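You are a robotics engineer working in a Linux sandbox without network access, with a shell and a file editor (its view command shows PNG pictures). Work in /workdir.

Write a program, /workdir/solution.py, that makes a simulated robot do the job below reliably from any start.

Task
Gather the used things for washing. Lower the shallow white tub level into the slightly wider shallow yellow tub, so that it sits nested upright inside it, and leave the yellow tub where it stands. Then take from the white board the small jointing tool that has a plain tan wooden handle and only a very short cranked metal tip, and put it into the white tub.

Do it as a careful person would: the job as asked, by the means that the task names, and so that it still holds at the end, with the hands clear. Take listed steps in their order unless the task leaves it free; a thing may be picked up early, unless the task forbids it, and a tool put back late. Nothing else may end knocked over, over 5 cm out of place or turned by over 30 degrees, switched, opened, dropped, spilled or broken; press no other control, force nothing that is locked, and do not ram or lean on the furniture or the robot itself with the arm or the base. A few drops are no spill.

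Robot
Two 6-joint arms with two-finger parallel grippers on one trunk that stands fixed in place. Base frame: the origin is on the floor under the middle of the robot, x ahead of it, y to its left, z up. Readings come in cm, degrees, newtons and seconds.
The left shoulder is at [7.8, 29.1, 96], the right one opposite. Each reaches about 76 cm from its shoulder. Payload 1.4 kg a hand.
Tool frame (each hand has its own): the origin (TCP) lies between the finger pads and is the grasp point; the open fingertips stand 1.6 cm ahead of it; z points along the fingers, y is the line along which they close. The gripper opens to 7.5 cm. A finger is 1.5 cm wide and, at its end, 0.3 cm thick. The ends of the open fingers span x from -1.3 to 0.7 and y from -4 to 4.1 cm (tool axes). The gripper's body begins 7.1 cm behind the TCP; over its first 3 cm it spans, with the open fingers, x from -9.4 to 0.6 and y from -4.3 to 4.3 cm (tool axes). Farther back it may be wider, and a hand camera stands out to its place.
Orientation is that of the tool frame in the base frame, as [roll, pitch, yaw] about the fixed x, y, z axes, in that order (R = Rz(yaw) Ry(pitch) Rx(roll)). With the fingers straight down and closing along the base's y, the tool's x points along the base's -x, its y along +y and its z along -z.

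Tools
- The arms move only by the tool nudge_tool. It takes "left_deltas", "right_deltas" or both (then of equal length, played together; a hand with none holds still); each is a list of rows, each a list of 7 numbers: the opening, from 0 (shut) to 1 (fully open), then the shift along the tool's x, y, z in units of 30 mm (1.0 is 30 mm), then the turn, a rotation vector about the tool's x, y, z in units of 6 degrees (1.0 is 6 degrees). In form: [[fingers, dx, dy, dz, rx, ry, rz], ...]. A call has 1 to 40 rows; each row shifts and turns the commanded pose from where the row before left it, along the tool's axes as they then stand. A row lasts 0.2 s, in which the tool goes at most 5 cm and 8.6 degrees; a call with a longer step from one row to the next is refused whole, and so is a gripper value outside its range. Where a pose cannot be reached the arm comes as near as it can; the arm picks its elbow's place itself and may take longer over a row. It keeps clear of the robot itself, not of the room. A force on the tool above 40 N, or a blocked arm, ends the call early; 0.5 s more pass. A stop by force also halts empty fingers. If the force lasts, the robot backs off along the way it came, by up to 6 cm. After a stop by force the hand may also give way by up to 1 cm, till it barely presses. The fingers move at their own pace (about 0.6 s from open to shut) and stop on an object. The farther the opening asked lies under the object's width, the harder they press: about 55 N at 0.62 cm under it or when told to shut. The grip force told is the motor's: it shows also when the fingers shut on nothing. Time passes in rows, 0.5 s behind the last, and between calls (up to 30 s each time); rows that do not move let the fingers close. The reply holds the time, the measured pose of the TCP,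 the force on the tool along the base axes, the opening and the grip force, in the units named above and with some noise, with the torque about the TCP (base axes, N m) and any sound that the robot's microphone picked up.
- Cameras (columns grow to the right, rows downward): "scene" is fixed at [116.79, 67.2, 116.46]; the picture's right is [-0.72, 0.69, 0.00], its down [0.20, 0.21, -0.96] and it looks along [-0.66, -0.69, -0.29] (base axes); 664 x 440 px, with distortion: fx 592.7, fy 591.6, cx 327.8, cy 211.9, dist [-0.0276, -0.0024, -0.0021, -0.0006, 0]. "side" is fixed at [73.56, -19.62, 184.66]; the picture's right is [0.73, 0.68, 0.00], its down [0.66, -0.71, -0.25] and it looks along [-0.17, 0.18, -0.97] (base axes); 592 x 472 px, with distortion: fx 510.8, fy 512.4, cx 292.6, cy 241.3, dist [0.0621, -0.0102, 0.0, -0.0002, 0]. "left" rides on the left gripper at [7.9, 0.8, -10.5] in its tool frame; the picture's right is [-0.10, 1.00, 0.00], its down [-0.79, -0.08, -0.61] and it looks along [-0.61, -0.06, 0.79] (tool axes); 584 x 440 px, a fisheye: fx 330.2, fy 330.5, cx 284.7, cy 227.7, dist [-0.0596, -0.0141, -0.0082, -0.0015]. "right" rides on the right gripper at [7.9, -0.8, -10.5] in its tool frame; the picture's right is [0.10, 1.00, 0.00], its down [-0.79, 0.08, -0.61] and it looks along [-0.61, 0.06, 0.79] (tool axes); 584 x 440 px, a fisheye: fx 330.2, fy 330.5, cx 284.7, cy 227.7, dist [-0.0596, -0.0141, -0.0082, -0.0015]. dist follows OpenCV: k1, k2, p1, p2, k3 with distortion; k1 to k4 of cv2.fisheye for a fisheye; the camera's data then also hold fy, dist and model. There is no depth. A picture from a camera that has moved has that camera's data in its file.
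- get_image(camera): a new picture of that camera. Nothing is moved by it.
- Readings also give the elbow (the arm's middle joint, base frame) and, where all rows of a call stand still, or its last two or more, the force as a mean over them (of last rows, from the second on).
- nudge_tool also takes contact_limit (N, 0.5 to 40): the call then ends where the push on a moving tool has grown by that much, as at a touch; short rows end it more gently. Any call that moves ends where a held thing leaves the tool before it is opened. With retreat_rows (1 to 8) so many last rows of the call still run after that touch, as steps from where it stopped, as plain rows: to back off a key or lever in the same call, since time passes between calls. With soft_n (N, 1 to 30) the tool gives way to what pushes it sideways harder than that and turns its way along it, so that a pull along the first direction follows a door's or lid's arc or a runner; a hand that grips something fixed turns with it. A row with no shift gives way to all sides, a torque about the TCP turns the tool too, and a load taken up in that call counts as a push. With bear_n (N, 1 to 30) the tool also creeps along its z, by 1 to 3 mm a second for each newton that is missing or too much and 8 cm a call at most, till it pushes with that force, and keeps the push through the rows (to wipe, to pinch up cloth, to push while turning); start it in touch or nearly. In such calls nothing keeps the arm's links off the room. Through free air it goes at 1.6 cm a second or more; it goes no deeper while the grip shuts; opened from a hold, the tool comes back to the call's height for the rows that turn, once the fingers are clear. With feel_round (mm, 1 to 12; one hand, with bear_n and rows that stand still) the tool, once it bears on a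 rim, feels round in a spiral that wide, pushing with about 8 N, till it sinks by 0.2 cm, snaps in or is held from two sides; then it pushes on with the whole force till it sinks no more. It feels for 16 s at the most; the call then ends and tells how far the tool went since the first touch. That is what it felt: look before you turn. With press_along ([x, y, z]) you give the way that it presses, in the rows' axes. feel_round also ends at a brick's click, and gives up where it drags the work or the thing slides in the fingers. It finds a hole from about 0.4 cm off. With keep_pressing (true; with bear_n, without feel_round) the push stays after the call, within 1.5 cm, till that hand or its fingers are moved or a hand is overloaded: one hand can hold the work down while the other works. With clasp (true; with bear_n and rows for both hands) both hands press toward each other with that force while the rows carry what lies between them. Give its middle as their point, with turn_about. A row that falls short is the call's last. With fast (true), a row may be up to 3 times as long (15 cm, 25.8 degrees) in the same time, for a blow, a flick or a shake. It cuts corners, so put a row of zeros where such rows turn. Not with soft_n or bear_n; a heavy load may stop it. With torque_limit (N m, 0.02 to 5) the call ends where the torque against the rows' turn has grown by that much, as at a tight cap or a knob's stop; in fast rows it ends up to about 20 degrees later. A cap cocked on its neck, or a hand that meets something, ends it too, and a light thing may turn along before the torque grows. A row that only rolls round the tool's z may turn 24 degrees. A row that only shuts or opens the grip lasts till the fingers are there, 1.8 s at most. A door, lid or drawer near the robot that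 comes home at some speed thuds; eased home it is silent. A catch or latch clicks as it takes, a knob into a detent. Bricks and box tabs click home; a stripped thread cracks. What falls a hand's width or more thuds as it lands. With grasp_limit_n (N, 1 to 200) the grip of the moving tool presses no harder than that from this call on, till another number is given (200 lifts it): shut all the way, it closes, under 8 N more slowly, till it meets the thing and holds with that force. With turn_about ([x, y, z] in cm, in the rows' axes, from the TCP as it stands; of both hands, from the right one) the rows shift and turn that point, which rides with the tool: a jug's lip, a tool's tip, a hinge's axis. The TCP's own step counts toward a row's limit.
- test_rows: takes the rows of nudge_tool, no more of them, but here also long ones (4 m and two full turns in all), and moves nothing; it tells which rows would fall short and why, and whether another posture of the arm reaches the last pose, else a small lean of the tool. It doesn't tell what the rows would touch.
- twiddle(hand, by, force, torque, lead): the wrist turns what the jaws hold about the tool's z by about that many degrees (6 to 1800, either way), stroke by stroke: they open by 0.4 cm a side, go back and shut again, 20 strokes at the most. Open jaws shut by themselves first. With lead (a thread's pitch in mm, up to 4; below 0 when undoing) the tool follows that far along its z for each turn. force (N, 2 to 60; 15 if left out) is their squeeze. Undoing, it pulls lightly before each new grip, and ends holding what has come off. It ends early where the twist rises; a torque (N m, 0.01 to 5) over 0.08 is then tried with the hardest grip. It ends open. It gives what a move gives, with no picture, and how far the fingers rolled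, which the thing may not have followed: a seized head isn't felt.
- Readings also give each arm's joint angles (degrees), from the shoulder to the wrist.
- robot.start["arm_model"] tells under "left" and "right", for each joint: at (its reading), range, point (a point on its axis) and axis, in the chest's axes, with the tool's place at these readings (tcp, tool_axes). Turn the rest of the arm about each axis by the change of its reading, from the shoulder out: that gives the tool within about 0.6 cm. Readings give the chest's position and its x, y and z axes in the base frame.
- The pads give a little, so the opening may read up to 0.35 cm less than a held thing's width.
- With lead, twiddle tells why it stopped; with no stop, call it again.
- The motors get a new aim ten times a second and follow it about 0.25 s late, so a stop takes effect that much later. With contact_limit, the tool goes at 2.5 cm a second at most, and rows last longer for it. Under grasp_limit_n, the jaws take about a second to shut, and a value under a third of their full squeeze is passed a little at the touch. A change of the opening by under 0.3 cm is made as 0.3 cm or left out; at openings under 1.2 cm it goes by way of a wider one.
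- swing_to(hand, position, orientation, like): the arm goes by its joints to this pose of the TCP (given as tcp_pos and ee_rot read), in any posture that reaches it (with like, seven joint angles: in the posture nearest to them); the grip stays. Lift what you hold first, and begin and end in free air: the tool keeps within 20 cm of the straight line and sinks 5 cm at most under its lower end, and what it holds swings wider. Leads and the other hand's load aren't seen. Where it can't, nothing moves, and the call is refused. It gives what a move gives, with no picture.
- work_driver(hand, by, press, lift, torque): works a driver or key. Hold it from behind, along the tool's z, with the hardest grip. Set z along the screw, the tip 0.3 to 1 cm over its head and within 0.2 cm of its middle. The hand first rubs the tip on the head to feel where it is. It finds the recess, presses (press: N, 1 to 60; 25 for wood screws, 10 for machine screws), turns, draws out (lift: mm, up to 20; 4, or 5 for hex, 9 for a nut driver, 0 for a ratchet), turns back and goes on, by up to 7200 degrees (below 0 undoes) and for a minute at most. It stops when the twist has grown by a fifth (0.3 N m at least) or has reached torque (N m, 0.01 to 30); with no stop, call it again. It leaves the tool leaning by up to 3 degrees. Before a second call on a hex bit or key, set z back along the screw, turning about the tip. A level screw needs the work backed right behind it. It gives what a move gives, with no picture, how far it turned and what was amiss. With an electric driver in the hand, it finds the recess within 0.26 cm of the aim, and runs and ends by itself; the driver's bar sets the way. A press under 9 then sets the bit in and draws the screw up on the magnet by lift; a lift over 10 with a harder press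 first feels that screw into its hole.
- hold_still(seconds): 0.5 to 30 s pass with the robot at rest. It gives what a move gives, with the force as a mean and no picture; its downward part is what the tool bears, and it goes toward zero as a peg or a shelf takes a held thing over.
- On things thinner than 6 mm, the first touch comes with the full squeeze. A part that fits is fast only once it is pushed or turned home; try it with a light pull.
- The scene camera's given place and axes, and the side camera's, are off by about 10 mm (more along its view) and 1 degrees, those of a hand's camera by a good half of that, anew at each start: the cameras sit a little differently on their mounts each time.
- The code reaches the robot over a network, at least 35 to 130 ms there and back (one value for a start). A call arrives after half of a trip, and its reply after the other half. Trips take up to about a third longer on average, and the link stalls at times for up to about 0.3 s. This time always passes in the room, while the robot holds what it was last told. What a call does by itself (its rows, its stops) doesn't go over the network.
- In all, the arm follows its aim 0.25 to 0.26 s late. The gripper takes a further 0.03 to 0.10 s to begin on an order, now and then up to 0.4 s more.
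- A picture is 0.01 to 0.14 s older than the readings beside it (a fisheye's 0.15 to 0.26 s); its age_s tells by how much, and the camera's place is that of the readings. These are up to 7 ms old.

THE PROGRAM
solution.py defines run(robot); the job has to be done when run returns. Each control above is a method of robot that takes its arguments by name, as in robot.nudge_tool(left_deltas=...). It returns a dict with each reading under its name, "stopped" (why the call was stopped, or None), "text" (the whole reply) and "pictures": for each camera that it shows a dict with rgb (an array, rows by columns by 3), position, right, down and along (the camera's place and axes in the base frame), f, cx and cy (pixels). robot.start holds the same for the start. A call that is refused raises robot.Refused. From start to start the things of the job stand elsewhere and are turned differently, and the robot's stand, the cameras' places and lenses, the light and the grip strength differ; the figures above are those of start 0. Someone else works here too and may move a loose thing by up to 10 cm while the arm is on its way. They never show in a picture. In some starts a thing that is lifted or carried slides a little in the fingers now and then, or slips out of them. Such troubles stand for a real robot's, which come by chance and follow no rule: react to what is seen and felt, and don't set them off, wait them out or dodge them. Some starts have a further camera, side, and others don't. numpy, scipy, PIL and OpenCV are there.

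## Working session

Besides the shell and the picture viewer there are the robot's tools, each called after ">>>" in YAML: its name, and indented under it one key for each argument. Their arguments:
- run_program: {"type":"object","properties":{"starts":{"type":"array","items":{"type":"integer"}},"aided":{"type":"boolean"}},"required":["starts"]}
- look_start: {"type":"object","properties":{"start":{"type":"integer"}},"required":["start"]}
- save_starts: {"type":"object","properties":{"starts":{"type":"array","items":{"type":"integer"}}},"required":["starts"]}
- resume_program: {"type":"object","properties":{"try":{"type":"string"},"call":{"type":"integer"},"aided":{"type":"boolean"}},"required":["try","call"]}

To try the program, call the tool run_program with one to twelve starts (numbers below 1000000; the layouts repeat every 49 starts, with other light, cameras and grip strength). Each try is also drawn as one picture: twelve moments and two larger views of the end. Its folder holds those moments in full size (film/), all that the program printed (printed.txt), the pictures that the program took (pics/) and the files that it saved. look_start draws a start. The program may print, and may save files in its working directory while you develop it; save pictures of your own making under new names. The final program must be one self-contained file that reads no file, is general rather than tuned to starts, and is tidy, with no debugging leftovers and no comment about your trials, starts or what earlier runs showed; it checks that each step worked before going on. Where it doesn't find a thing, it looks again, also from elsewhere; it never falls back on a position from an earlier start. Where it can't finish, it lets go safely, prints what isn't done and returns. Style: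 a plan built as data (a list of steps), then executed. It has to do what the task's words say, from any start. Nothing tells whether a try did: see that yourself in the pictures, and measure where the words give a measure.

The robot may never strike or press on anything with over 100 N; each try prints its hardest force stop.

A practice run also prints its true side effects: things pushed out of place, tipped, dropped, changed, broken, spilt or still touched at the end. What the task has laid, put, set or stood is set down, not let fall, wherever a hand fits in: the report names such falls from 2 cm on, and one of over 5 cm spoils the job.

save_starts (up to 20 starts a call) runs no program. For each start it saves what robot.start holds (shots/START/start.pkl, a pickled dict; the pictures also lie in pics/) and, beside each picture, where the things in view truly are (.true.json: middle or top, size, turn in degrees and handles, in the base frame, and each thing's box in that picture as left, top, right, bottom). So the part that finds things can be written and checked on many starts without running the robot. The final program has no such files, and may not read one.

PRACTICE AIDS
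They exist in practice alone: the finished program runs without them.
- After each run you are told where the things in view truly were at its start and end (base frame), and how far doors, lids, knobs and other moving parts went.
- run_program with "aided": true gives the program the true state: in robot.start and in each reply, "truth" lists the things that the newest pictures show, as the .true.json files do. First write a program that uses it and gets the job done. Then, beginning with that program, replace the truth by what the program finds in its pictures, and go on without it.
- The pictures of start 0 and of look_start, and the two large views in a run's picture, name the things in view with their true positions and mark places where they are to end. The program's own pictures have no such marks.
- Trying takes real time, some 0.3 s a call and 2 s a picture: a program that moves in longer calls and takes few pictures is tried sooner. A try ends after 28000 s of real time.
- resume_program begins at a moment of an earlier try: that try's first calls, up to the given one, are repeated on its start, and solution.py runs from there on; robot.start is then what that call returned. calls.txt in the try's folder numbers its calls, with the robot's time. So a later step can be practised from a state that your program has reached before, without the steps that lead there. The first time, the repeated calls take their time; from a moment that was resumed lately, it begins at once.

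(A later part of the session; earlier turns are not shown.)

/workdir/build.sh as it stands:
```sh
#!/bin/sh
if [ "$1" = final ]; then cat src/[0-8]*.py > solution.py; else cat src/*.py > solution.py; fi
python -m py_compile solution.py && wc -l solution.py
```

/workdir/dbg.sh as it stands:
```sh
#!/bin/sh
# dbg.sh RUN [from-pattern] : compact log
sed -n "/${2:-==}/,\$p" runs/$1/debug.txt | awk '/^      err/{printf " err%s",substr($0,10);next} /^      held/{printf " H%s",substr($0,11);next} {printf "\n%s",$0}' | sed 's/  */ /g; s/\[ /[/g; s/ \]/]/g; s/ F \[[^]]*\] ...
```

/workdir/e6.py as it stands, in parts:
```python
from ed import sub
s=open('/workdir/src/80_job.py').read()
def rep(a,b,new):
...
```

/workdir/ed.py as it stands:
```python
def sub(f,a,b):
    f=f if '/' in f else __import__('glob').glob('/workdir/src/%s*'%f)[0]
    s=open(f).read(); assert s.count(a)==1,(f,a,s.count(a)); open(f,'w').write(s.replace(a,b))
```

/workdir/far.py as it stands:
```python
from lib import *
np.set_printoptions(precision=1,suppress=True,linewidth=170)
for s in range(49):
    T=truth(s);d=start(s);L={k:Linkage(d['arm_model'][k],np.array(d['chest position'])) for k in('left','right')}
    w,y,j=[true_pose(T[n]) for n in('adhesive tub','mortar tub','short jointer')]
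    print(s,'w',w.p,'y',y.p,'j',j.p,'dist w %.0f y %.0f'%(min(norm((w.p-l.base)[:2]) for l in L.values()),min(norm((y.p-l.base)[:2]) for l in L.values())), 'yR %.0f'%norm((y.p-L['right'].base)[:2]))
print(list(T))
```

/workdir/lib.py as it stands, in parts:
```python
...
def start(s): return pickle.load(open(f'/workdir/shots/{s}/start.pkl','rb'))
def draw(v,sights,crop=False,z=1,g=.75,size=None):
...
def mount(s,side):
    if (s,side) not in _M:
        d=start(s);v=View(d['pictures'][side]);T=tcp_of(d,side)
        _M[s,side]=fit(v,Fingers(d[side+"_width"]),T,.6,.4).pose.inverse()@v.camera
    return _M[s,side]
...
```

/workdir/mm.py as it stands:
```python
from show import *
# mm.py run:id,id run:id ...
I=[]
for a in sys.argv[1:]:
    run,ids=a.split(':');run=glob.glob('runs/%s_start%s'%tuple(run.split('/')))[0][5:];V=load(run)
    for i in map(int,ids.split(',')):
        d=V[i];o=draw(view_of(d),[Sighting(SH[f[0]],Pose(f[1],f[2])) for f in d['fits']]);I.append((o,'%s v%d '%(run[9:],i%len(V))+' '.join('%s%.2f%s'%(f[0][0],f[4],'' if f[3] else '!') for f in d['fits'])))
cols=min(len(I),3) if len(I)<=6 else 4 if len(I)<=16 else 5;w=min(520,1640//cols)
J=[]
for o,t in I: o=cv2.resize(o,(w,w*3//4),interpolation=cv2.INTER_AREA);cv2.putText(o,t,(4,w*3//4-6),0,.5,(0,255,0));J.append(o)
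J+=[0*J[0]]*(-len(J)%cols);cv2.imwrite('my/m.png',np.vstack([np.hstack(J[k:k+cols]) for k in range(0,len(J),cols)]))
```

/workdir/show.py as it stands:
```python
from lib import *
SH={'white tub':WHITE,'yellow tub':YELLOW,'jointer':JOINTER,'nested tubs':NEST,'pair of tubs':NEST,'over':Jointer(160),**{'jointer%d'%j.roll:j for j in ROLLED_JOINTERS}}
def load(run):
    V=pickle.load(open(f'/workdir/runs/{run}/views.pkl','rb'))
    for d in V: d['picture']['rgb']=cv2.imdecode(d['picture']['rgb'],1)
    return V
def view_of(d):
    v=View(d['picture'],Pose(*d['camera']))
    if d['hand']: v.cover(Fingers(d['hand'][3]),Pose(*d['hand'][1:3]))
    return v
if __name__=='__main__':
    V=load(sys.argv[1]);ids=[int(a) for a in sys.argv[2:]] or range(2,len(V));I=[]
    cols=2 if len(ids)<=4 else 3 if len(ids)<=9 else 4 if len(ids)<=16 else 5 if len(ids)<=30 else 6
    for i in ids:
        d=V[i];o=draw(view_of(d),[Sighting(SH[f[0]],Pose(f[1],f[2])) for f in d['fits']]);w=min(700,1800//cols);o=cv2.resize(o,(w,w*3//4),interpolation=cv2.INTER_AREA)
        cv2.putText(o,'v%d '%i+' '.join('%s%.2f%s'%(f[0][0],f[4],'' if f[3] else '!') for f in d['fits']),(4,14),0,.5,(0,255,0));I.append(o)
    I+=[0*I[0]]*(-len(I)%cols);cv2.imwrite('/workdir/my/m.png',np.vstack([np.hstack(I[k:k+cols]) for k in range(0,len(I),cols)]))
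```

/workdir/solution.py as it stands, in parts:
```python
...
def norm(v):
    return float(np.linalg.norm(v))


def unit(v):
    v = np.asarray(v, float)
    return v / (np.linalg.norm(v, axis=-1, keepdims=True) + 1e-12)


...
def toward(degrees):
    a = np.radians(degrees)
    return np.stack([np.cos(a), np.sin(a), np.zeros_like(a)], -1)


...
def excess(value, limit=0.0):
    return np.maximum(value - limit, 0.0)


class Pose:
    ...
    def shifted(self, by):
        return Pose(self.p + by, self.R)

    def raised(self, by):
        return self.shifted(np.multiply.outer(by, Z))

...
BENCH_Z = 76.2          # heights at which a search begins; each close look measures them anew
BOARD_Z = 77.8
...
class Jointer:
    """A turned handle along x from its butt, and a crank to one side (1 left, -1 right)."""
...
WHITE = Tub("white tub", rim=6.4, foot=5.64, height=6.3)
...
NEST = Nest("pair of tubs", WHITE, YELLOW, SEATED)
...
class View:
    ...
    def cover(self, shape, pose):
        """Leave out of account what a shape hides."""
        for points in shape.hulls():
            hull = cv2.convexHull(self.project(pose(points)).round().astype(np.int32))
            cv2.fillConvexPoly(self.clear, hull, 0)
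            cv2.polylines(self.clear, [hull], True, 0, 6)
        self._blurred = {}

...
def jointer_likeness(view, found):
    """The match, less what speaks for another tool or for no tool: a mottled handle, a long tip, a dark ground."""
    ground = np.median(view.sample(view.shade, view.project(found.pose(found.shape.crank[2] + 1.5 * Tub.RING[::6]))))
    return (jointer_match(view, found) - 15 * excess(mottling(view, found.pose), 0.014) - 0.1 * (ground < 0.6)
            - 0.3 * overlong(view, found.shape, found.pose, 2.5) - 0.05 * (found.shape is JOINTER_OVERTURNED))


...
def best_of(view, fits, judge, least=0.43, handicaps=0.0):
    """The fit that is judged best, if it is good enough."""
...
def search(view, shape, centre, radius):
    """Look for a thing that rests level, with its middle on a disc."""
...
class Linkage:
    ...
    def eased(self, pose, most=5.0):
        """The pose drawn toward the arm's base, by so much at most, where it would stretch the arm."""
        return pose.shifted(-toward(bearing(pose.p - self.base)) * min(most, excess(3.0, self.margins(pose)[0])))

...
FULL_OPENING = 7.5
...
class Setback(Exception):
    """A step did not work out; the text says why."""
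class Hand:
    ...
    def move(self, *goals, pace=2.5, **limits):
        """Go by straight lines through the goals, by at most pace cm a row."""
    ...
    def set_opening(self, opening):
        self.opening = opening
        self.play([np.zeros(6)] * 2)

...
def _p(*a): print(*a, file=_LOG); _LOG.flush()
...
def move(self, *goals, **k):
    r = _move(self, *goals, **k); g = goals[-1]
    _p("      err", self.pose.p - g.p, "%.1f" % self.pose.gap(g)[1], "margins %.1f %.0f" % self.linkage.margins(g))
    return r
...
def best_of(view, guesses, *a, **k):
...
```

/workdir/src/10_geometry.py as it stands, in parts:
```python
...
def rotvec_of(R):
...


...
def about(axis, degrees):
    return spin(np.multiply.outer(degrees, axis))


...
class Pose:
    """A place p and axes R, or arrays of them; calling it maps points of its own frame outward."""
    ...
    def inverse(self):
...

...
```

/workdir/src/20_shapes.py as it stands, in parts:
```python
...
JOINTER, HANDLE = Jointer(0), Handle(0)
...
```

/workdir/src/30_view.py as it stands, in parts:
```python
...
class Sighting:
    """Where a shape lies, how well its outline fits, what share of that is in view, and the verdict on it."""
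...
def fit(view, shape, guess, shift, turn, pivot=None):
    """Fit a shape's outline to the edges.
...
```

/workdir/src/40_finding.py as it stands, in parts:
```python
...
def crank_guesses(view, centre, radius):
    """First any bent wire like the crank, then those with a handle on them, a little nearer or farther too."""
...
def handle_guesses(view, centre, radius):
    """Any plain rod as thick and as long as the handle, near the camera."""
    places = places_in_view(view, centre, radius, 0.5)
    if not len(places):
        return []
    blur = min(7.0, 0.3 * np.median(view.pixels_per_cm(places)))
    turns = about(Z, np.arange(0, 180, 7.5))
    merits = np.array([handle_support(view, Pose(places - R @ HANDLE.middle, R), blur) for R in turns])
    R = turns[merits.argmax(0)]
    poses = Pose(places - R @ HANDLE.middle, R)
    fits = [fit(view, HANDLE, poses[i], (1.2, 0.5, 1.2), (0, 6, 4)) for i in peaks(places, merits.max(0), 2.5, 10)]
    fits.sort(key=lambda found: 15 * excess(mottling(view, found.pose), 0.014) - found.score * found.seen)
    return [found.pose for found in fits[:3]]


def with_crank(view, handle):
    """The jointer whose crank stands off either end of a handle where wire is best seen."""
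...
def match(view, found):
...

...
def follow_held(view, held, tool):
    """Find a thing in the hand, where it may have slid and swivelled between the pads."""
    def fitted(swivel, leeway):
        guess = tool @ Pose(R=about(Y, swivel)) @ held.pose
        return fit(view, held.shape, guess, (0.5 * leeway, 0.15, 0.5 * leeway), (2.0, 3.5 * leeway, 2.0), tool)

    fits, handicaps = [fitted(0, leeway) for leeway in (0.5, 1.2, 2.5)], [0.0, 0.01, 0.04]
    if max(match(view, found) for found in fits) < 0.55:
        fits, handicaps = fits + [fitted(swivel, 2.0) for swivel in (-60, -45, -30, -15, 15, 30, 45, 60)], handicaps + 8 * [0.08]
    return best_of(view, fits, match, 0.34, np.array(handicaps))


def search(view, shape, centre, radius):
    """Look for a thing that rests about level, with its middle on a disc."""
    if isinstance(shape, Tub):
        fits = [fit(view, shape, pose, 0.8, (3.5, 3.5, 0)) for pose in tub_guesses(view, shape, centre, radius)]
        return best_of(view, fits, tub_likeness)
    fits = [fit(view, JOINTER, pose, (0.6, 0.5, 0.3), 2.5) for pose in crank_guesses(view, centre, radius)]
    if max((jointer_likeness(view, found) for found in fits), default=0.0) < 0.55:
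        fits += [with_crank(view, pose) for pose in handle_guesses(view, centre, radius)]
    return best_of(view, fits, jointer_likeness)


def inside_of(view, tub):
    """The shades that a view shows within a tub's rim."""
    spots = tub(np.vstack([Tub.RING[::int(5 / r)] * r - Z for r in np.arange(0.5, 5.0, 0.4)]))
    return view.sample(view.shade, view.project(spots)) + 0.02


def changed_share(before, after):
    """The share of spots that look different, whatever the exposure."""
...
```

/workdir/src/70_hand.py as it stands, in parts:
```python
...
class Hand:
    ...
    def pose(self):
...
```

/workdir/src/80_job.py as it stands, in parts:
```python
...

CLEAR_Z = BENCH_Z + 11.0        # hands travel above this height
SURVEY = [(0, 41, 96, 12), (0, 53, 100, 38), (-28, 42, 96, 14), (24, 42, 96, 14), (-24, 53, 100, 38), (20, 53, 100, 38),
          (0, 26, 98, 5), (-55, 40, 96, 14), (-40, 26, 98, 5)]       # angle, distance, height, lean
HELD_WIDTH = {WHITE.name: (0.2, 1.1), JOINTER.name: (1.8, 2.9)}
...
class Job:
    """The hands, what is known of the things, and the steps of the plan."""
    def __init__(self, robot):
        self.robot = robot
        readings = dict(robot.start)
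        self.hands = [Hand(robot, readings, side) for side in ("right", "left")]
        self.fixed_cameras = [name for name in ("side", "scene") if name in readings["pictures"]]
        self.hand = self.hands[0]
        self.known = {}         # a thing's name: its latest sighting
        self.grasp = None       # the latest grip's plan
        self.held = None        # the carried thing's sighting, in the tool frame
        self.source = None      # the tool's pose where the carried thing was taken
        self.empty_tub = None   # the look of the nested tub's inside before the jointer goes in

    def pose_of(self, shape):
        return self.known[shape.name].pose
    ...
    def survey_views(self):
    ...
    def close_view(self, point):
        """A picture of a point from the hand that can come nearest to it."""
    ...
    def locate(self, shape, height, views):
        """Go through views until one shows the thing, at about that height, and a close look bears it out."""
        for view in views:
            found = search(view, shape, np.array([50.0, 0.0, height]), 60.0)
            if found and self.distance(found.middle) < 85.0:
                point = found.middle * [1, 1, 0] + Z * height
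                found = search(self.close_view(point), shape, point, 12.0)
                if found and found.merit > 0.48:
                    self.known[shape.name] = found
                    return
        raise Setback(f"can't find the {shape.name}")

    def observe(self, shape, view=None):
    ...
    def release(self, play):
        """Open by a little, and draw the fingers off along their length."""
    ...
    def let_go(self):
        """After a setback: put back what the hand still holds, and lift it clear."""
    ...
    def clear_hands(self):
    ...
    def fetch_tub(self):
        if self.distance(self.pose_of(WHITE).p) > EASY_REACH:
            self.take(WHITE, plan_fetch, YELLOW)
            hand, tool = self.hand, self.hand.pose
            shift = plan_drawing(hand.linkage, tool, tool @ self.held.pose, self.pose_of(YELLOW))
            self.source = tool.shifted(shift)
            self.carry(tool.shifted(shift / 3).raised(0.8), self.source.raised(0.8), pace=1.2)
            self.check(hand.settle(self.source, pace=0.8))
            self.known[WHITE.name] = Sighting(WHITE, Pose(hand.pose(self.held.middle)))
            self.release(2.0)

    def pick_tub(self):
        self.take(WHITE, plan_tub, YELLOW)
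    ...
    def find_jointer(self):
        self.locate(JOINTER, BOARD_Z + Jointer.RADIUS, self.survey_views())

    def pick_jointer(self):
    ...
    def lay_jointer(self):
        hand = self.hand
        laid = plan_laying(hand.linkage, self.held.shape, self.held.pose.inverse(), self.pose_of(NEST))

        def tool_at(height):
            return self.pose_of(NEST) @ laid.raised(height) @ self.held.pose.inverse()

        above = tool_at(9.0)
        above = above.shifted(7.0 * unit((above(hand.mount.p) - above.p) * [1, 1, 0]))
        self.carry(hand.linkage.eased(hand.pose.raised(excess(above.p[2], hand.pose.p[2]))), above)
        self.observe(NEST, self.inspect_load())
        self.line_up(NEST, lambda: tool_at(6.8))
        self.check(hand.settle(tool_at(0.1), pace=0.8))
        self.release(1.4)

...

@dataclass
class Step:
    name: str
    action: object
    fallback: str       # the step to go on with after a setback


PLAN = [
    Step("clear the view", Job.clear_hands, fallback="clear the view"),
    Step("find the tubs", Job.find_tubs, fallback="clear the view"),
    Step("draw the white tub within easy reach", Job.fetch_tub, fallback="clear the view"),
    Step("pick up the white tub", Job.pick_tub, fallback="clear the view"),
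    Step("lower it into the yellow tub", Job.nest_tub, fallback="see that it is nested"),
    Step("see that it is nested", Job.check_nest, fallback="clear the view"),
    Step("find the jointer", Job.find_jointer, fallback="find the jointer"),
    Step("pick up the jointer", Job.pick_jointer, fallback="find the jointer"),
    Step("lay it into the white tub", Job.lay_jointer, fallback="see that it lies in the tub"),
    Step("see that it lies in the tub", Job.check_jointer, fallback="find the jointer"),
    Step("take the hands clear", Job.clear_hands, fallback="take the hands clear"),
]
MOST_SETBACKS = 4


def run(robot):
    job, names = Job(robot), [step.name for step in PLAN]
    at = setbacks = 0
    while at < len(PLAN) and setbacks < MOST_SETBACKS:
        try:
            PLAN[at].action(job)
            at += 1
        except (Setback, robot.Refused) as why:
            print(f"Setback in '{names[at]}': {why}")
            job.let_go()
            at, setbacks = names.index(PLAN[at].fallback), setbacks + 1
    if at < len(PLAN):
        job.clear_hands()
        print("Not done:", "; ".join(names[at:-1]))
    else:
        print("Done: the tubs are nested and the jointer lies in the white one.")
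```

View /workdir/my/m.png

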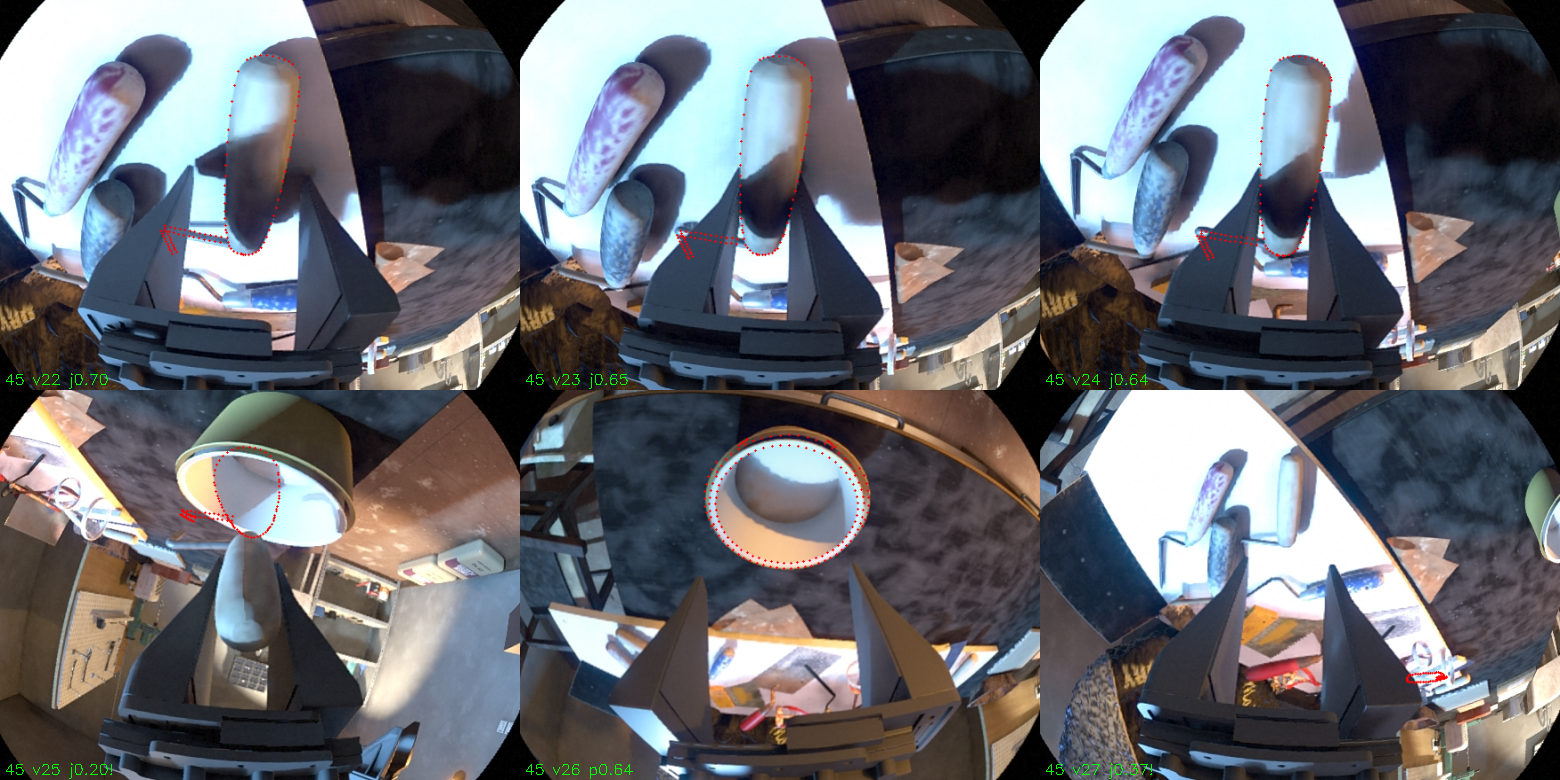

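```bash
cd /workdir && for r in runs/019_* runs/020_* runs/021_*; do echo -n "$r: "; ./dbg.sh $(basename $r) "== pick up the jointer" 400 | grep "jointer\|over" | grep " H \| NO of 3" | awk '{printf "%s%s ", $7, ($3=="NO"?"!":"")}'; echo; done; for r in runs/019_* runs/020_* runs/021_*; do echo -n "$r tub: "; ./dbg.sh $(basename $r) "==" 400 | grep "white tub" | grep " H " | awk '{printf "%s ", $8}'; echo; done
```

```text
runs/019_start0: 
runs/019_start26: 0.76 0.76 0.68 0.65 0.66 
runs/019_start32: 0.74 0.65 0.60 0.58 0.59 
runs/019_start37: 
runs/019_start47: 0.63 0.69 0.55 0.60 
runs/020_start0: 0.61 0.63 0.51 0.60 0.65 0.61 0.66 0.57 0.43 0.54 0.52 
runs/020_start23: 
runs/020_start35: 0.54 0.72 0.54 0.57 0.59 
runs/020_start37: 0.61 0.50 0.46 0.62 0.63 
runs/020_start47: 0.67 0.53 0.56 0.58 0.65 0.58 0.52 0.57 0.52 
runs/020_start8: 
runs/021_start0: 0.65 0.59 0.47 0.53 0.54 0.53 
runs/021_start11: 0.61 0.69 0.63 0.45 0.48 
runs/021_start15: 0.75 0.63 0.57 0.57 0.57 
runs/021_start18: 0.62 0.38 0.39 0.73 0.56 0.62 0.62 
runs/021_start21: 0.63 0.64 0.62 0.57 0.58 
runs/021_start35: 0.65 0.70 0.52 0.52 0.52 0.54 
runs/021_start41: 0.68 0.56 0.57 0.58 0.55 
runs/021_start45: 0.65 0.64 0.20! 
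runs/021_start46: 0.73 0.77 0.53 0.55 0.59 
runs/021_start8: 0.57 0.71 
runs/019_start0 tub: 
runs/019_start26 tub: 0.60 0.75 0.72 0.79 
runs/019_start32 tub: 0.73 0.64 0.65 0.65 
runs/019_start37 tub: 
runs/019_start47 tub: 0.86 0.79 0.78 0.78 0.65 0.55 
runs/020_start0 tub: 0.56 0.53 0.57 0.54 
runs/020_start23 tub: 0.61 0.66 0.70 
runs/020_start35 tub: 0.61 0.62 0.62 0.60 
runs/020_start37 tub: 0.71 0.68 0.73 0.72 
runs/020_start47 tub: 0.87 0.79 0.78 0.77 
runs/020_start8 tub: 0.63 0.68 0.64 0.61 
runs/021_start0 tub: 0.57 0.53 0.54 0.55 
runs/021_start11 tub: 0.74 0.67 0.66 0.65 
runs/021_start15 tub: 0.65 0.66 0.69 
runs/021_start18 tub: 0.62 0.62 0.62 
runs/021_start21 tub: 0.57 0.60 0.60 
runs/021_start35 tub: 0.65 0.68 0.71 
runs/021_start41 tub: 0.76 0.58 0.59 
runs/021_start45 tub: 0.63 0.62 0.62 
runs/021_start46 tub: 0.69 0.65 0.67 0.63 
runs/021_start8 tub: 0.69 0.68 0.61 0.63 
```

```bash
cd /workdir && OMP_NUM_THREADS=1 python mm.py 021/8:38,39,42,44 021/18:29,30,32,34 021/41:21,22,24,26
```

```text
(no output)
```

View /workdir/my/m.png

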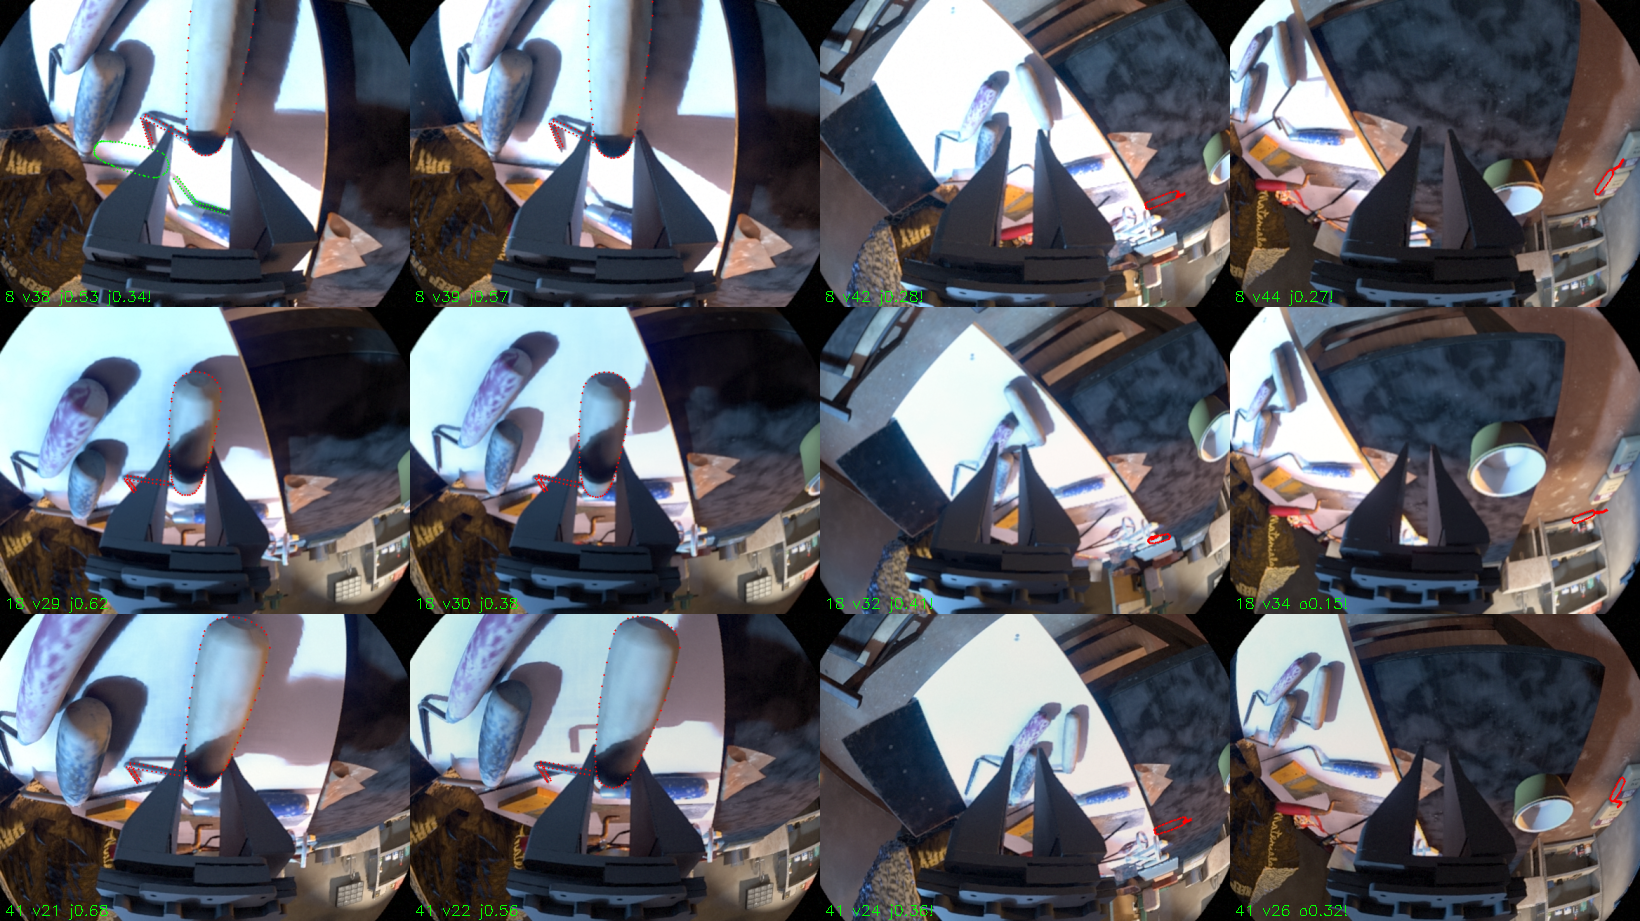

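```bash
cd /workdir && for r in runs/019_* runs/020_* runs/021_*; do ./dbg.sh $(basename $r) "== pick up the jointer" 400 | grep "jointer\|over" | grep " H \| NO of 3" | awk '{printf "%s%s ", $9, ($3=="NO"?"!":"")}'; done; echo; cat > r4.py <<'E'
from show import *
np.set_printoptions(precision=1,suppress=True,linewidth=170)
V=load('021_start45');f=V[24]['fits'][0];held=Sighting(JOINTER,Pose(*V[24]['hand'][1:3]).inverse()@Pose(f[1],f[2]))
v=view_of(V[25]);T=Pose(*V[25]['hand'][1:3]);R=[]
for sw in range(-90,91,15):
    g=fit(v,JOINTER,T@Pose(R=about(Y,sw))@held.pose,(1,.15,1),(2,7,2),T);h=T.inverse()@g.pose
    print(sw,'%.2f %.2f %.2f'%(g.score,g.seen,match(v,g)),h(JOINTER.middle),rotvec_of(h.R@held.pose.R.T));R.append(g)
R.sort(key=lambda g:-g.score)
cv2.imwrite('my/m.png',np.hstack([draw(v,[g])[60:380,120:450] for g in R[:4]]))
E
OMP_NUM_THREADS=1 python r4.py
```

```text
0.75 0.78 0.70 0.73 0.70 0.71 0.70 0.68 0.65 0.66 0.64 0.70 0.57 0.62 0.61 0.66 0.56 0.63 0.67 0.65 0.72 0.72 0.69 0.72 0.68 0.59 0.69 0.61 0.72 0.73 0.63 0.60 0.53 0.68 0.69 0.65 0.62 0.57 0.63 0.63 0.61 0.61 0.60 0.56 0.64 0.63 0.53 0.63 0.61 0.62 0.57 0.69 0.66 0.62 0.65 0.73 0.65 0.63 0.66 0.65 0.62 0.56 0.52 0.78 0.68 0.73 0.73 0.63 0.67 0.73 0.67 0.67 0.62 0.67 0.59 0.61 0.61 0.64 0.62 0.63 0.55 0.55 0.64 0.72 0.72 0.34! 0.73 0.78 0.60 0.60 0.66 0.60 0.67 
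-90 0.56 0.22 0.00 [-0.7  0.2 -0.4] [   1.1 -106.    -1.2]
-75 0.45 0.21 0.00 [-3.5  0.  -0. ] [ -0.2 -75.5   0.3]
-60 0.01 0.33 0.00 [-0.7  0.3  0.3] [ -0.  -59.9  -0.1]
-45 0.23 0.49 0.11 [-0.4  0.1  3.2] [ -0.  -44.7  -0.1]
-30 0.25 0.54 0.15 [-1.4  0.2  3.5] [  0.  -29.6   0.3]
-15 0.18 0.52 0.08 [-1.1  0.4  2.1] [ -0.  -12.9  -0. ]
0 0.24 0.52 0.12 [-0.1  0.4  0.2] [-0.   0.2  1.1]
15 0.30 0.93 0.30 [1.7 0.5 0.7] [ 3.1 39.   2.5]
30 0.40 0.92 0.25 [0.5 0.4 1.3] [ 2.1 47.4  0.6]
45 0.42 0.94 0.37 [0.5 0.6 1.4] [ 1.3 49.3  0.5]
60 0.39 0.91 0.26 [-0.2  0.1  3. ] [ 4.3 51.6  1.3]
75 0.51 0.74 0.51 [ 0.  -0.1  1.8] [ 3.9 58.  -4.8]
90 0.26 1.00 0.12 [4.4 0.4 3. ] [ 0.5 71.8 -1. ]
```

View /workdir/my/m.png

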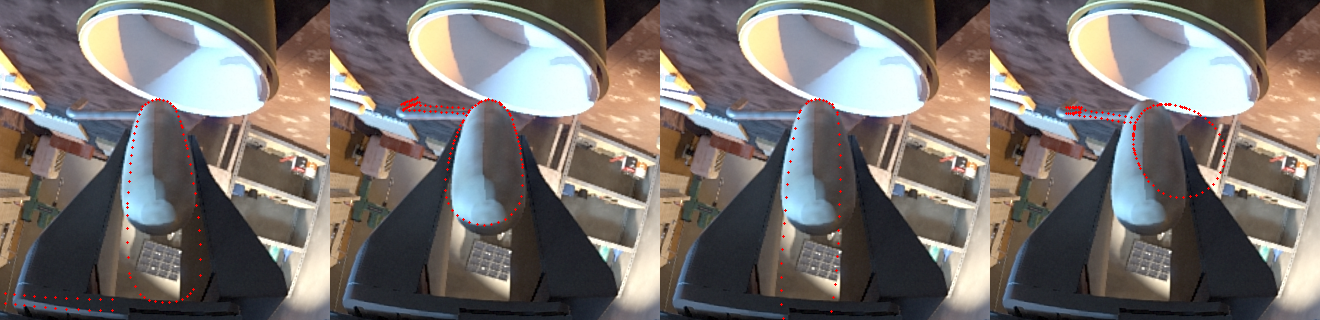

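```bash
cd /workdir && cat > e8.py <<'E'
from ed import sub
sub('40','''    if max(match(view, found) for found in fits) < 0.55:
        fits, handicaps = fits + [fitted(swivel, 2.0) for swivel in (-60, -45, -30, -15, 15, 30, 45, 60)], handicaps + 8 * [0.08]
    return best_of(view, fits, match, 0.34, np.array(handicaps))
''','''    if max(match(view, found) for found in fits) < 0.55:
        fits, handicaps = fits + [fitted(swivel, 2.0) for swivel in (-15, 15)], handicaps + [0.08, 0.08]
    found = best_of(view, fits, match, 0.3, np.array(handicaps))
    return found if found and found.score > 0.46 else None
''')
sub('40','''    fits = [fit(view, JOINTER, pose, (0.6, 0.5, 0.3), 2.5) for pose in crank_guesses(view, centre, radius)]
    if max((jointer_likeness(view, found) for found in fits), default=0.0) < 0.55:
        fits += [with_crank(view, pose) for pose in handle_guesses(view, centre, radius)]
    return best_of(view, fits, jointer_likeness)
''','''    fits = [fit(view, JOINTER, pose, (0.6, 0.5, 0.3), 2.5) for pose in crank_guesses(view, centre, radius)]
    return best_of(view, fits, jointer_likeness)


def search_fallen(view, centre, others):
    """Look from close by for a jointer that may lie any way round. A handle in the view of the other tools isn't it."""
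    def is_new(handle):
        before = fit(others, HANDLE, handle, 0.5, 2.0)
        return before.score < 0.4 or before.seen < 0.5

    handles = [handle for handle in handle_guesses(view, centre, 14.0) if is_new(handle)]
    return best_of(view, [with_crank(view, handle) for handle in handles[:2]], jointer_likeness, 0.35)
''')
sub('40','''    return [found.pose for found in fits[:3]]''','''    return [found.pose for found in fits[:5]]''')
sub('80','''                found = search(self.close_view(point), shape, point, 12.0)
                if found and found.merit > 0.48:
                    self.known[shape.name] = found
                    return
        raise Setback(f"can't find the {shape.name}")
''','''                view = self.close_view(point)
                found = search(view, shape, point, 12.0)
                if found and found.merit > 0.48:
                    self.known[shape.name] = found
                    return view
        raise Setback(f"can't find the {shape.name}")

    def recover_jointer(self):
        """Look round the place where the jointer was lost. True if two looks show it at the same place."""
        place = self.known[JOINTER.name].middle * [1, 1, 0] + Z * JOINTER_Z
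        for offset in (np.zeros(3), *(10.0 * toward(np.arange(0, 360, 60.0)))):
            first = search_fallen(self.close_view(place + offset), place + offset, self.other_tools)
            second = first and search_fallen(self.close_view(first.middle), first.middle, self.other_tools)
            if second and norm(second.middle - first.middle) < 3.0:
                self.known[JOINTER.name] = max(first, second, key=lambda found: found.merit)
                return True
        return False
''')
sub('80','''        self.locate(JOINTER, BOARD_Z + Jointer.RADIUS, self.survey_views())
''','''        if not (self.other_tools and self.recover_jointer()):
            self.other_tools = self.locate(JOINTER, JOINTER_Z, self.survey_views())
            self.other_tools.cover(JOINTER, self.pose_of(JOINTER))
''')
sub('80','''        self.empty_tub = None   # the look of the nested tub's inside before the jointer goes in
''','''        self.empty_tub = None   # the look of the nested tub's inside before the jointer goes in
        self.other_tools = None     # a view of the board with the jointer covered
''')
sub('80','''CLEAR_Z = BENCH_Z + 11.0        # hands travel above this height
''','''CLEAR_Z = BENCH_Z + 11.0        # hands travel above this height
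JOINTER_Z = BOARD_Z + Jointer.RADIUS
''')
sub('80','''        self.held = None
        hand.set_opening(hand.width + play)
''','''        self.known[self.held.shape.name], self.held = Sighting(self.held.shape, hand.pose @ self.held.pose), None
        hand.set_opening(min(hand.width + play, FULL_OPENING))
''')
sub('80','''            self.known[WHITE.name] = Sighting(WHITE, Pose(hand.pose(self.held.middle)))
            self.release(2.0)
''','''            self.release(2.0)
            self.known[WHITE.name] = Sighting(WHITE, Pose(self.pose_of(WHITE).p))
''')
sub('80','''        above = above.shifted(7.0 * unit((above(hand.mount.p) - above.p) * [1, 1, 0]))
''','''        above = above.shifted(7.0 * unit((above(hand.mount.p) - above.p) * [1, 1, 0]))
        above = hand.linkage.eased(above.raised(excess(self.pose_of(NEST).p[2] + 9.5, above.p[2])), 3.0)
''')
s=open('src/80_job.py').read()
s=s[:s.index('@dataclass\nclass Step:')]+'''@dataclass
class Step:
    aim: str            # the part of the task that the step serves
    name: str
    action: object
    fallback: str       # the step to go on with after a setback


NESTING = "nest the white tub in the yellow one"
GATHERING = "put the jointer into the white tub"
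PLAN = [
    Step(NESTING, "clear the view", Job.clear_hands, fallback="clear the view"),
    Step(NESTING, "find the tubs", Job.find_tubs, fallback="clear the view"),
    Step(NESTING, "draw the white tub within easy reach", Job.fetch_tub, fallback="clear the view"),
    Step(NESTING, "pick up the white tub", Job.pick_tub, fallback="clear the view"),
    Step(NESTING, "lower it into the yellow tub", Job.nest_tub, fallback="see that it is nested"),
    Step(NESTING, "see that it is nested", Job.check_nest, fallback="clear the view"),
    Step(GATHERING, "find the jointer", Job.find_jointer, fallback="find the jointer"),
    Step(GATHERING, "pick up the jointer", Job.pick_jointer, fallback="find the jointer"),
    Step(GATHERING, "lay it into the white tub", Job.lay_jointer, fallback="see that it lies in the tub"),
    Step(GATHERING, "see that it lies in the tub", Job.check_jointer, fallback="find the jointer"),
]
MOST_SETBACKS = 14


def attempt(job, name, action):
    """Do one step; False if it did not work out."""
    try:
        action(job)
    except (Setback, job.robot.Refused) as why:
        print(f"Setback in '{name}': {why}")
        return False
    return True


def run(robot):
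    job, names = Job(robot), [step.name for step in PLAN]
    at = setbacks = 0
    while at < len(PLAN) and setbacks < MOST_SETBACKS:
        step = PLAN[at]
        if attempt(job, step.name, step.action):
            at += 1
        else:
            attempt(job, "let go", Job.let_go)
            at, setbacks = names.index(step.fallback), setbacks + 1
    attempt(job, "take the hands clear", Job.clear_hands)
    undone = dict.fromkeys(step.aim for step in PLAN[at:])
    print("Not done: " + "; ".join(undone) if undone else "Done: the tubs are nested and the jointer lies in the white one.")
'''
open('src/80_job.py','w').write(s)
E
python e8.py && cat > x_drop.py <<'E'

def _run(robot):
    job = Job(robot); job.clear_hands()
    things = {t["name"]: t for t in robot.start["truth"]} if isinstance(robot.start["truth"], list) else None
    y = [t for n, t in things.items() if "yellow" in n and "tub" in n][0]
    job.known[NEST.name] = Sighting(NEST, Pose([*y["centre"][:2], 83.9]))
    rng = np.random.default_rng(int(abs(y["centre"][0]) * 100))
    _get = robot.get_image
    for k in range(5):
        try:
            _p("== find", k); job.find_jointer()
            _p("== pick", k); job.pick_jointer()
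            if k == 4: break
            hand = job.hand; T = hand.pose
            way = (job.pose_of(NEST).p - T.p) * [1, 1, 0]
            f = 0.0 if k < 2 else rng.uniform(0.0, 0.5)
            goal = Pose(T.p + f * way + Z * rng.uniform(3, 7), about(Z, rng.uniform(-15, 15)) @ T.R @ about(Y, rng.uniform(-30, 30)))
            hand.move(hand.linkage.eased(T.raised(3.0)), hand.linkage.eased(goal)); hand.set_opening(2.9); hand.set_opening(4.0); hand.set_opening(0.0)
            _p("== DROP", k, hand.pose.p)
            raise Setback("practice drop")
        except Setback as why:
            _p("SETBACK", why); print(k, why); job.let_go()
    job.let_go()
E
./build.sh && cat x_drop.py >> solution.py && python - <<'E'
import json,glob
print([t['name'] for t in json.load(open(glob.glob('/workdir/shots/0/pics/*scene.true.json')[0]))][:30] if glob.glob('/workdir/shots/0/pics/*scene.true.json') else glob.glob('/workdir/shots/0/*'))
E
```

```text
1422 solution.pyTraceback (most recent call last):
  File "<stdin>", line 2, in <module>
TypeError: string indices must be integers, not 'str'
```

```bash
cd /workdir && cat tab2.py | head -20; grep -n "truth" exp*.py | head; ls shots/0 shots/0/pics; head -c 700 shots/0/pics/*scene.true.json; python far.py | head -60
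```

```text
import json,pickle,numpy as np
def truth(s):
    T={}
    import glob
    for f in glob.glob(f'shots/{s}/pics/*.true.json'):
        for t in json.load(open(f))['things']:
            if 'size' in t or t['name'] not in T: T[t['name']]=t
    return T
if __name__=='__main__':
  L=np.array([6,30]);R=np.array([6,-30])
  for s in range(49):
    T=truth(s)
    w=np.array(T['adhesive tub']['centre'][:2]);y=np.array(T['mortar tub']['centre'][:2]);j=np.array(T['short jointer']['centre'][:2]);a=np.radians(T['short jointer']['yaw'])
    u=np.array([np.cos(a),np.sin(a)]);v=np.array([-u[1],u[0]])
    h=j-2.2*u+2.75*v
    n=np.linalg.norm
    b=h-R
    print(s,f"white L {n(w-L):.0f} R {n(w-R):.0f} | yellow L {n(y-L):.0f} R {n(y-R):.0f} | gap {n(w-y):.0f} | handle R {n(h-R):.0f} rel yaw {np.degrees(a-np.arctan2(b[1],b[0])):.0f}")
exp1.py:4:    print(st.get('truth'))
exp1.py:5:    T={t['name']:t for t in st['truth']}
exp2.py:3:    T={t['name']:t for t in st['truth']}
exp2.py:19:            for t in im['truth']: T[t['name']]=t
shots/0:
pics
start.pkl

shots/0/pics:
000_left.json
000_left.png
000_left.true.json
000_right.json
000_right.png
000_right.true.json
000_scene.json
000_scene.png
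000_scene.true.json
000_side.json
000_side.png
000_side.true.json
{"time_s": 0.0, "things": [{"name": "adhesive tub", "centre": [79.0, 19.3, 79.4], "size": [13.4, 13.1, 6.4], "yaw": 179.0, "tilt": 0, "foot_top_z": [76.2, 82.6], "box": [213, 311, 334, 416]}, {"name": "mortar tub", "centre": [63.0, 4.7, 79.7], "size": [14.6, 14.2, 7.0], "yaw": -143.0, "tilt": 0, "foot_top_z": [76.2, 83.1], "box": [246, 244, 346, 318]}, {"name": "short jointer", "centre": [63.0, -32.3, 79.2], "size": [15.6, 8.1, 2.6], "yaw": 22.0, "tilt": 2, "foot_top_z": [77.6, 80.7], "box": [127, 214, 210, 243]}]}0 w [79.  19.3 82.6] y [63.   4.7 83.1] j [ 54.6 -32.3  79.2] dist w 74 y 62 yR 67
1 w [53.5 12.5 82.6] y [48.5 -9.  83.1] j [ 54.6 -32.3  79.2] dist w 51 y 47 yR 47
2 w [65.  15.2 82.6] y [41.7 -0.1 83.1] j [ 58.1 -28.8  79.2] dist w 61 y 47 yR 47
3 w [64.4 28.8 82.6] y [55.8  5.9 83.1] j [ 47.5 -32.3  79.2] dist w 58 y 55 yR 61
4 w [62.2 16.4 82.6] y [44.3 -7.6 83.1] j [ 54.6 -32.3  79.2] dist w 58 y 44 yR 44
5 w [73.1 24.8 82.6] y [57.4  9.3 83.1] j [ 58.1 -28.8  79.2] dist w 67 y 55 yR 65
6 w [69.4 14.8 82.6] y [40.  -3.4 83.1] j [ 51.1 -35.8  79.2] dist w 65 y 43 yR 43
7 w [71.9 23.4 82.6] y [60.3  8.3 83.1] j [ 51.1 -28.8  79.2] dist w 66 y 58 yR 66
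8 w [81.7 30.9 82.6] y [60.5 22.  83.1] j [ 51.1 -28.8  79.2] dist w 76 y 55 yR 75
9 w [62.4 21.1 82.6] y [44.8  4.  83.1] j [ 54.6 -25.2  79.2] dist w 57 y 47 yR 52
10 w [63.4 26.2 82.6] y [47.6  5.7 83.1] j [ 51.1 -28.8  79.2] dist w 58 y 48 yR 55
11 w [75.7 34.3 82.6] y [63.8  9.7 83.1] j [ 54.6 -32.3  79.2] dist w 70 y 61 yR 70
12 w [63.4 11.9 82.6] y [49.6 -4.8 83.1] j [ 54.6 -32.3  79.2] dist w 60 y 50 yR 50
13 w [65.5 21.  82.6] y [43.9 -8.5 83.1] j [ 47.5 -25.2  79.2] dist w 60 y 44 yR 44
14 w [66.1  7.6 82.6] y [49.4 -3.5 83.1] j [ 51.1 -35.8  79.2] dist w 64 y 51 yR 51
15 w [78.2 29.3 82.6] y [61.3  9.6 83.1] j [ 58.1 -28.8  79.2] dist w 72 y 59 yR 68
16 w [65.6 25.6 82.6] y [55.2  3.  83.1] j [ 47.5 -32.3  79.2] dist w 60 y 56 yR 59
17 w [69.7 16.  82.6] y [45.1 -7.2 83.1] j [ 47.5 -32.3  79.2] dist w 65 y 45 yR 45
18 w [80.5 23.1 82.6] y [51.3 11.8 83.1] j [ 54.6 -25.2  79.2] dist w 75 y 49 yR 62
19 w [62.9 15.8 82.6] y [44.9  5.9 83.1] j [ 47.5 -32.3  79.2] dist w 59 y 46 yR 53
20 w [61.4 14.4 82.6] y [45.4 -3.4 83.1] j [ 54.6 -25.2  79.2] dist w 58 y 48 yR 48
21 w [79.4 29.3 82.6] y [61.2  7.3 83.1] j [ 54.6 -32.3  79.2] dist w 73 y 60 yR 67
22 w [65.9 21.5 82.6] y [49.3 -8.8 83.1] j [ 54.6 -32.3  79.2] dist w 60 y 48 yR 48
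23 w [48.6 24.2 82.6] y [ 39.5 -18.9  83.1] j [ 71.4 -29.2  79.2] dist w 43 y 35 yR 35
24 w [70.1 29.9 82.6] y [55.5  4.7 83.1] j [ 54.6 -32.3  79.2] dist w 64 y 56 yR 60
25 w [58.1 21.3 82.6] y [43.4  7.5 83.1] j [ 47.5 -32.3  79.2] dist w 53 y 44 yR 53
26 w [45.6 28.6 82.6] y [ 46.6 -10.6  83.1] j [ 66.4 -44.2  79.2] dist w 40 y 45 yR 45
27 w [74.2 24.3 82.6] y [44.   2.1 83.1] j [ 51.1 -35.8  79.2] dist w 68 y 47 yR 50
28 w [70.6  9.1 82.6] y [40.3  2.8 83.1] j [ 47.5 -32.3  79.2] dist w 68 y 44 yR 47
29 w [68.7 32.1 82.6] y [44.3  7.1 83.1] j [ 51.1 -28.8  79.2] dist w 63 y 45 yR 53
30 w [58.5 26.8 82.6] y [45.7 -1.4 83.1] j [ 51.1 -28.8  79.2] dist w 53 y 49 yR 49
31 w [70.7 23.5 82.6] y [56.1 10.3 83.1] j [ 47.5 -32.3  79.2] dist w 65 y 54 yR 64
32 w [53.3 26.2 82.6] y [38.8 -6.3 83.1] j [ 71.4 -39.2  79.2] dist w 47 y 40 yR 40
33 w [67.5 22.6 82.6] y [52.   4.  83.1] j [ 51.1 -28.8  79.2] dist w 62 y 53 yR 57
34 w [55.1 26.5 82.6] y [37.9  1.8 83.1] j [ 47.5 -25.2  79.2] dist w 49 y 43 yR 45
35 w [81.5 28.1 82.6] y [51.8  8.2 83.1] j [ 47.5 -32.3  79.2] dist w 76 y 51 yR 60
36 w [67.5 18.5 82.6] y [55.4  3.1 83.1] j [ 51.1 -28.8  79.2] dist w 63 y 56 yR 59
37 w [82.2 34.2 82.6] y [62.1  9.1 83.1] j [ 54.6 -32.3  79.2] dist w 76 y 60 yR 68
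38 w [63.6 22.3 82.6] y [48.3  4.2 83.1] j [ 51.1 -28.8  79.2] dist w 58 y 50 yR 54
39 w [72.1 35.4 82.6] y [56.1  8.3 83.1] j [ 47.5 -32.3  79.2] dist w 66 y 55 yR 63
40 w [68.4 32.4 82.6] y [54.  11.  83.1] j [ 51.1 -28.8  79.2] dist w 62 y 52 yR 63
41 w [71.  33.8 82.6] y [52.8 25.2 83.1] j [ 51.1 -21.7  79.2] dist w 65 y 47 yR 72
42 w [61.5 20.9 82.6] y [45.4  7.6 83.1] j [ 54.6 -25.2  79.2] dist w 56 y 45 yR 54
43 w [70.4 23.3 82.6] y [48.3  9.  83.1] j [ 51.1 -28.8  79.2] dist w 65 y 47 yR 58
44 w [59.5 11.3 82.6] y [37.3 -1.6 83.1] j [ 47.5 -32.3  79.2] dist w 57 y 42 yR 42
45 w [79.1 35.9 82.6] y [44.   7.5 83.1] j [ 47.5 -32.3  79.2] dist w 73 y 44 yR 53
46 w [43.6 18.2 82.6] y [ 34.7 -17.4  83.1] j [ 66.4 -34.2  79.2] dist w 39 y 31 yR 31
47 w [73.5 32.6 82.6] y [53.2  4.  83.1] j [ 54.6 -32.3  79.2] dist w 68 y 54 yR 58
48 w [65.8 18.7 82.6] y [53.5 -2.1 83.1] j [ 58.1 -28.8  79.2] dist w 61 y 55 yR 55
['adhesive tub', 'mortar tub', 'short jointer']
```

```bash
cd /workdir && python - <<'E'
s=open('x_drop.py').read()
s=s.replace('''    y = [t for n, t in things.items() if "yellow" in n and "tub" in n][0]
''','''    y = things.get("mortar tub", {"centre": [48.0, 5.0]})
''')
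open('x_drop.py','w').write(s)
E
./build.sh && cat x_drop.py >> solution.py
```

```text
1422 solution.py
```

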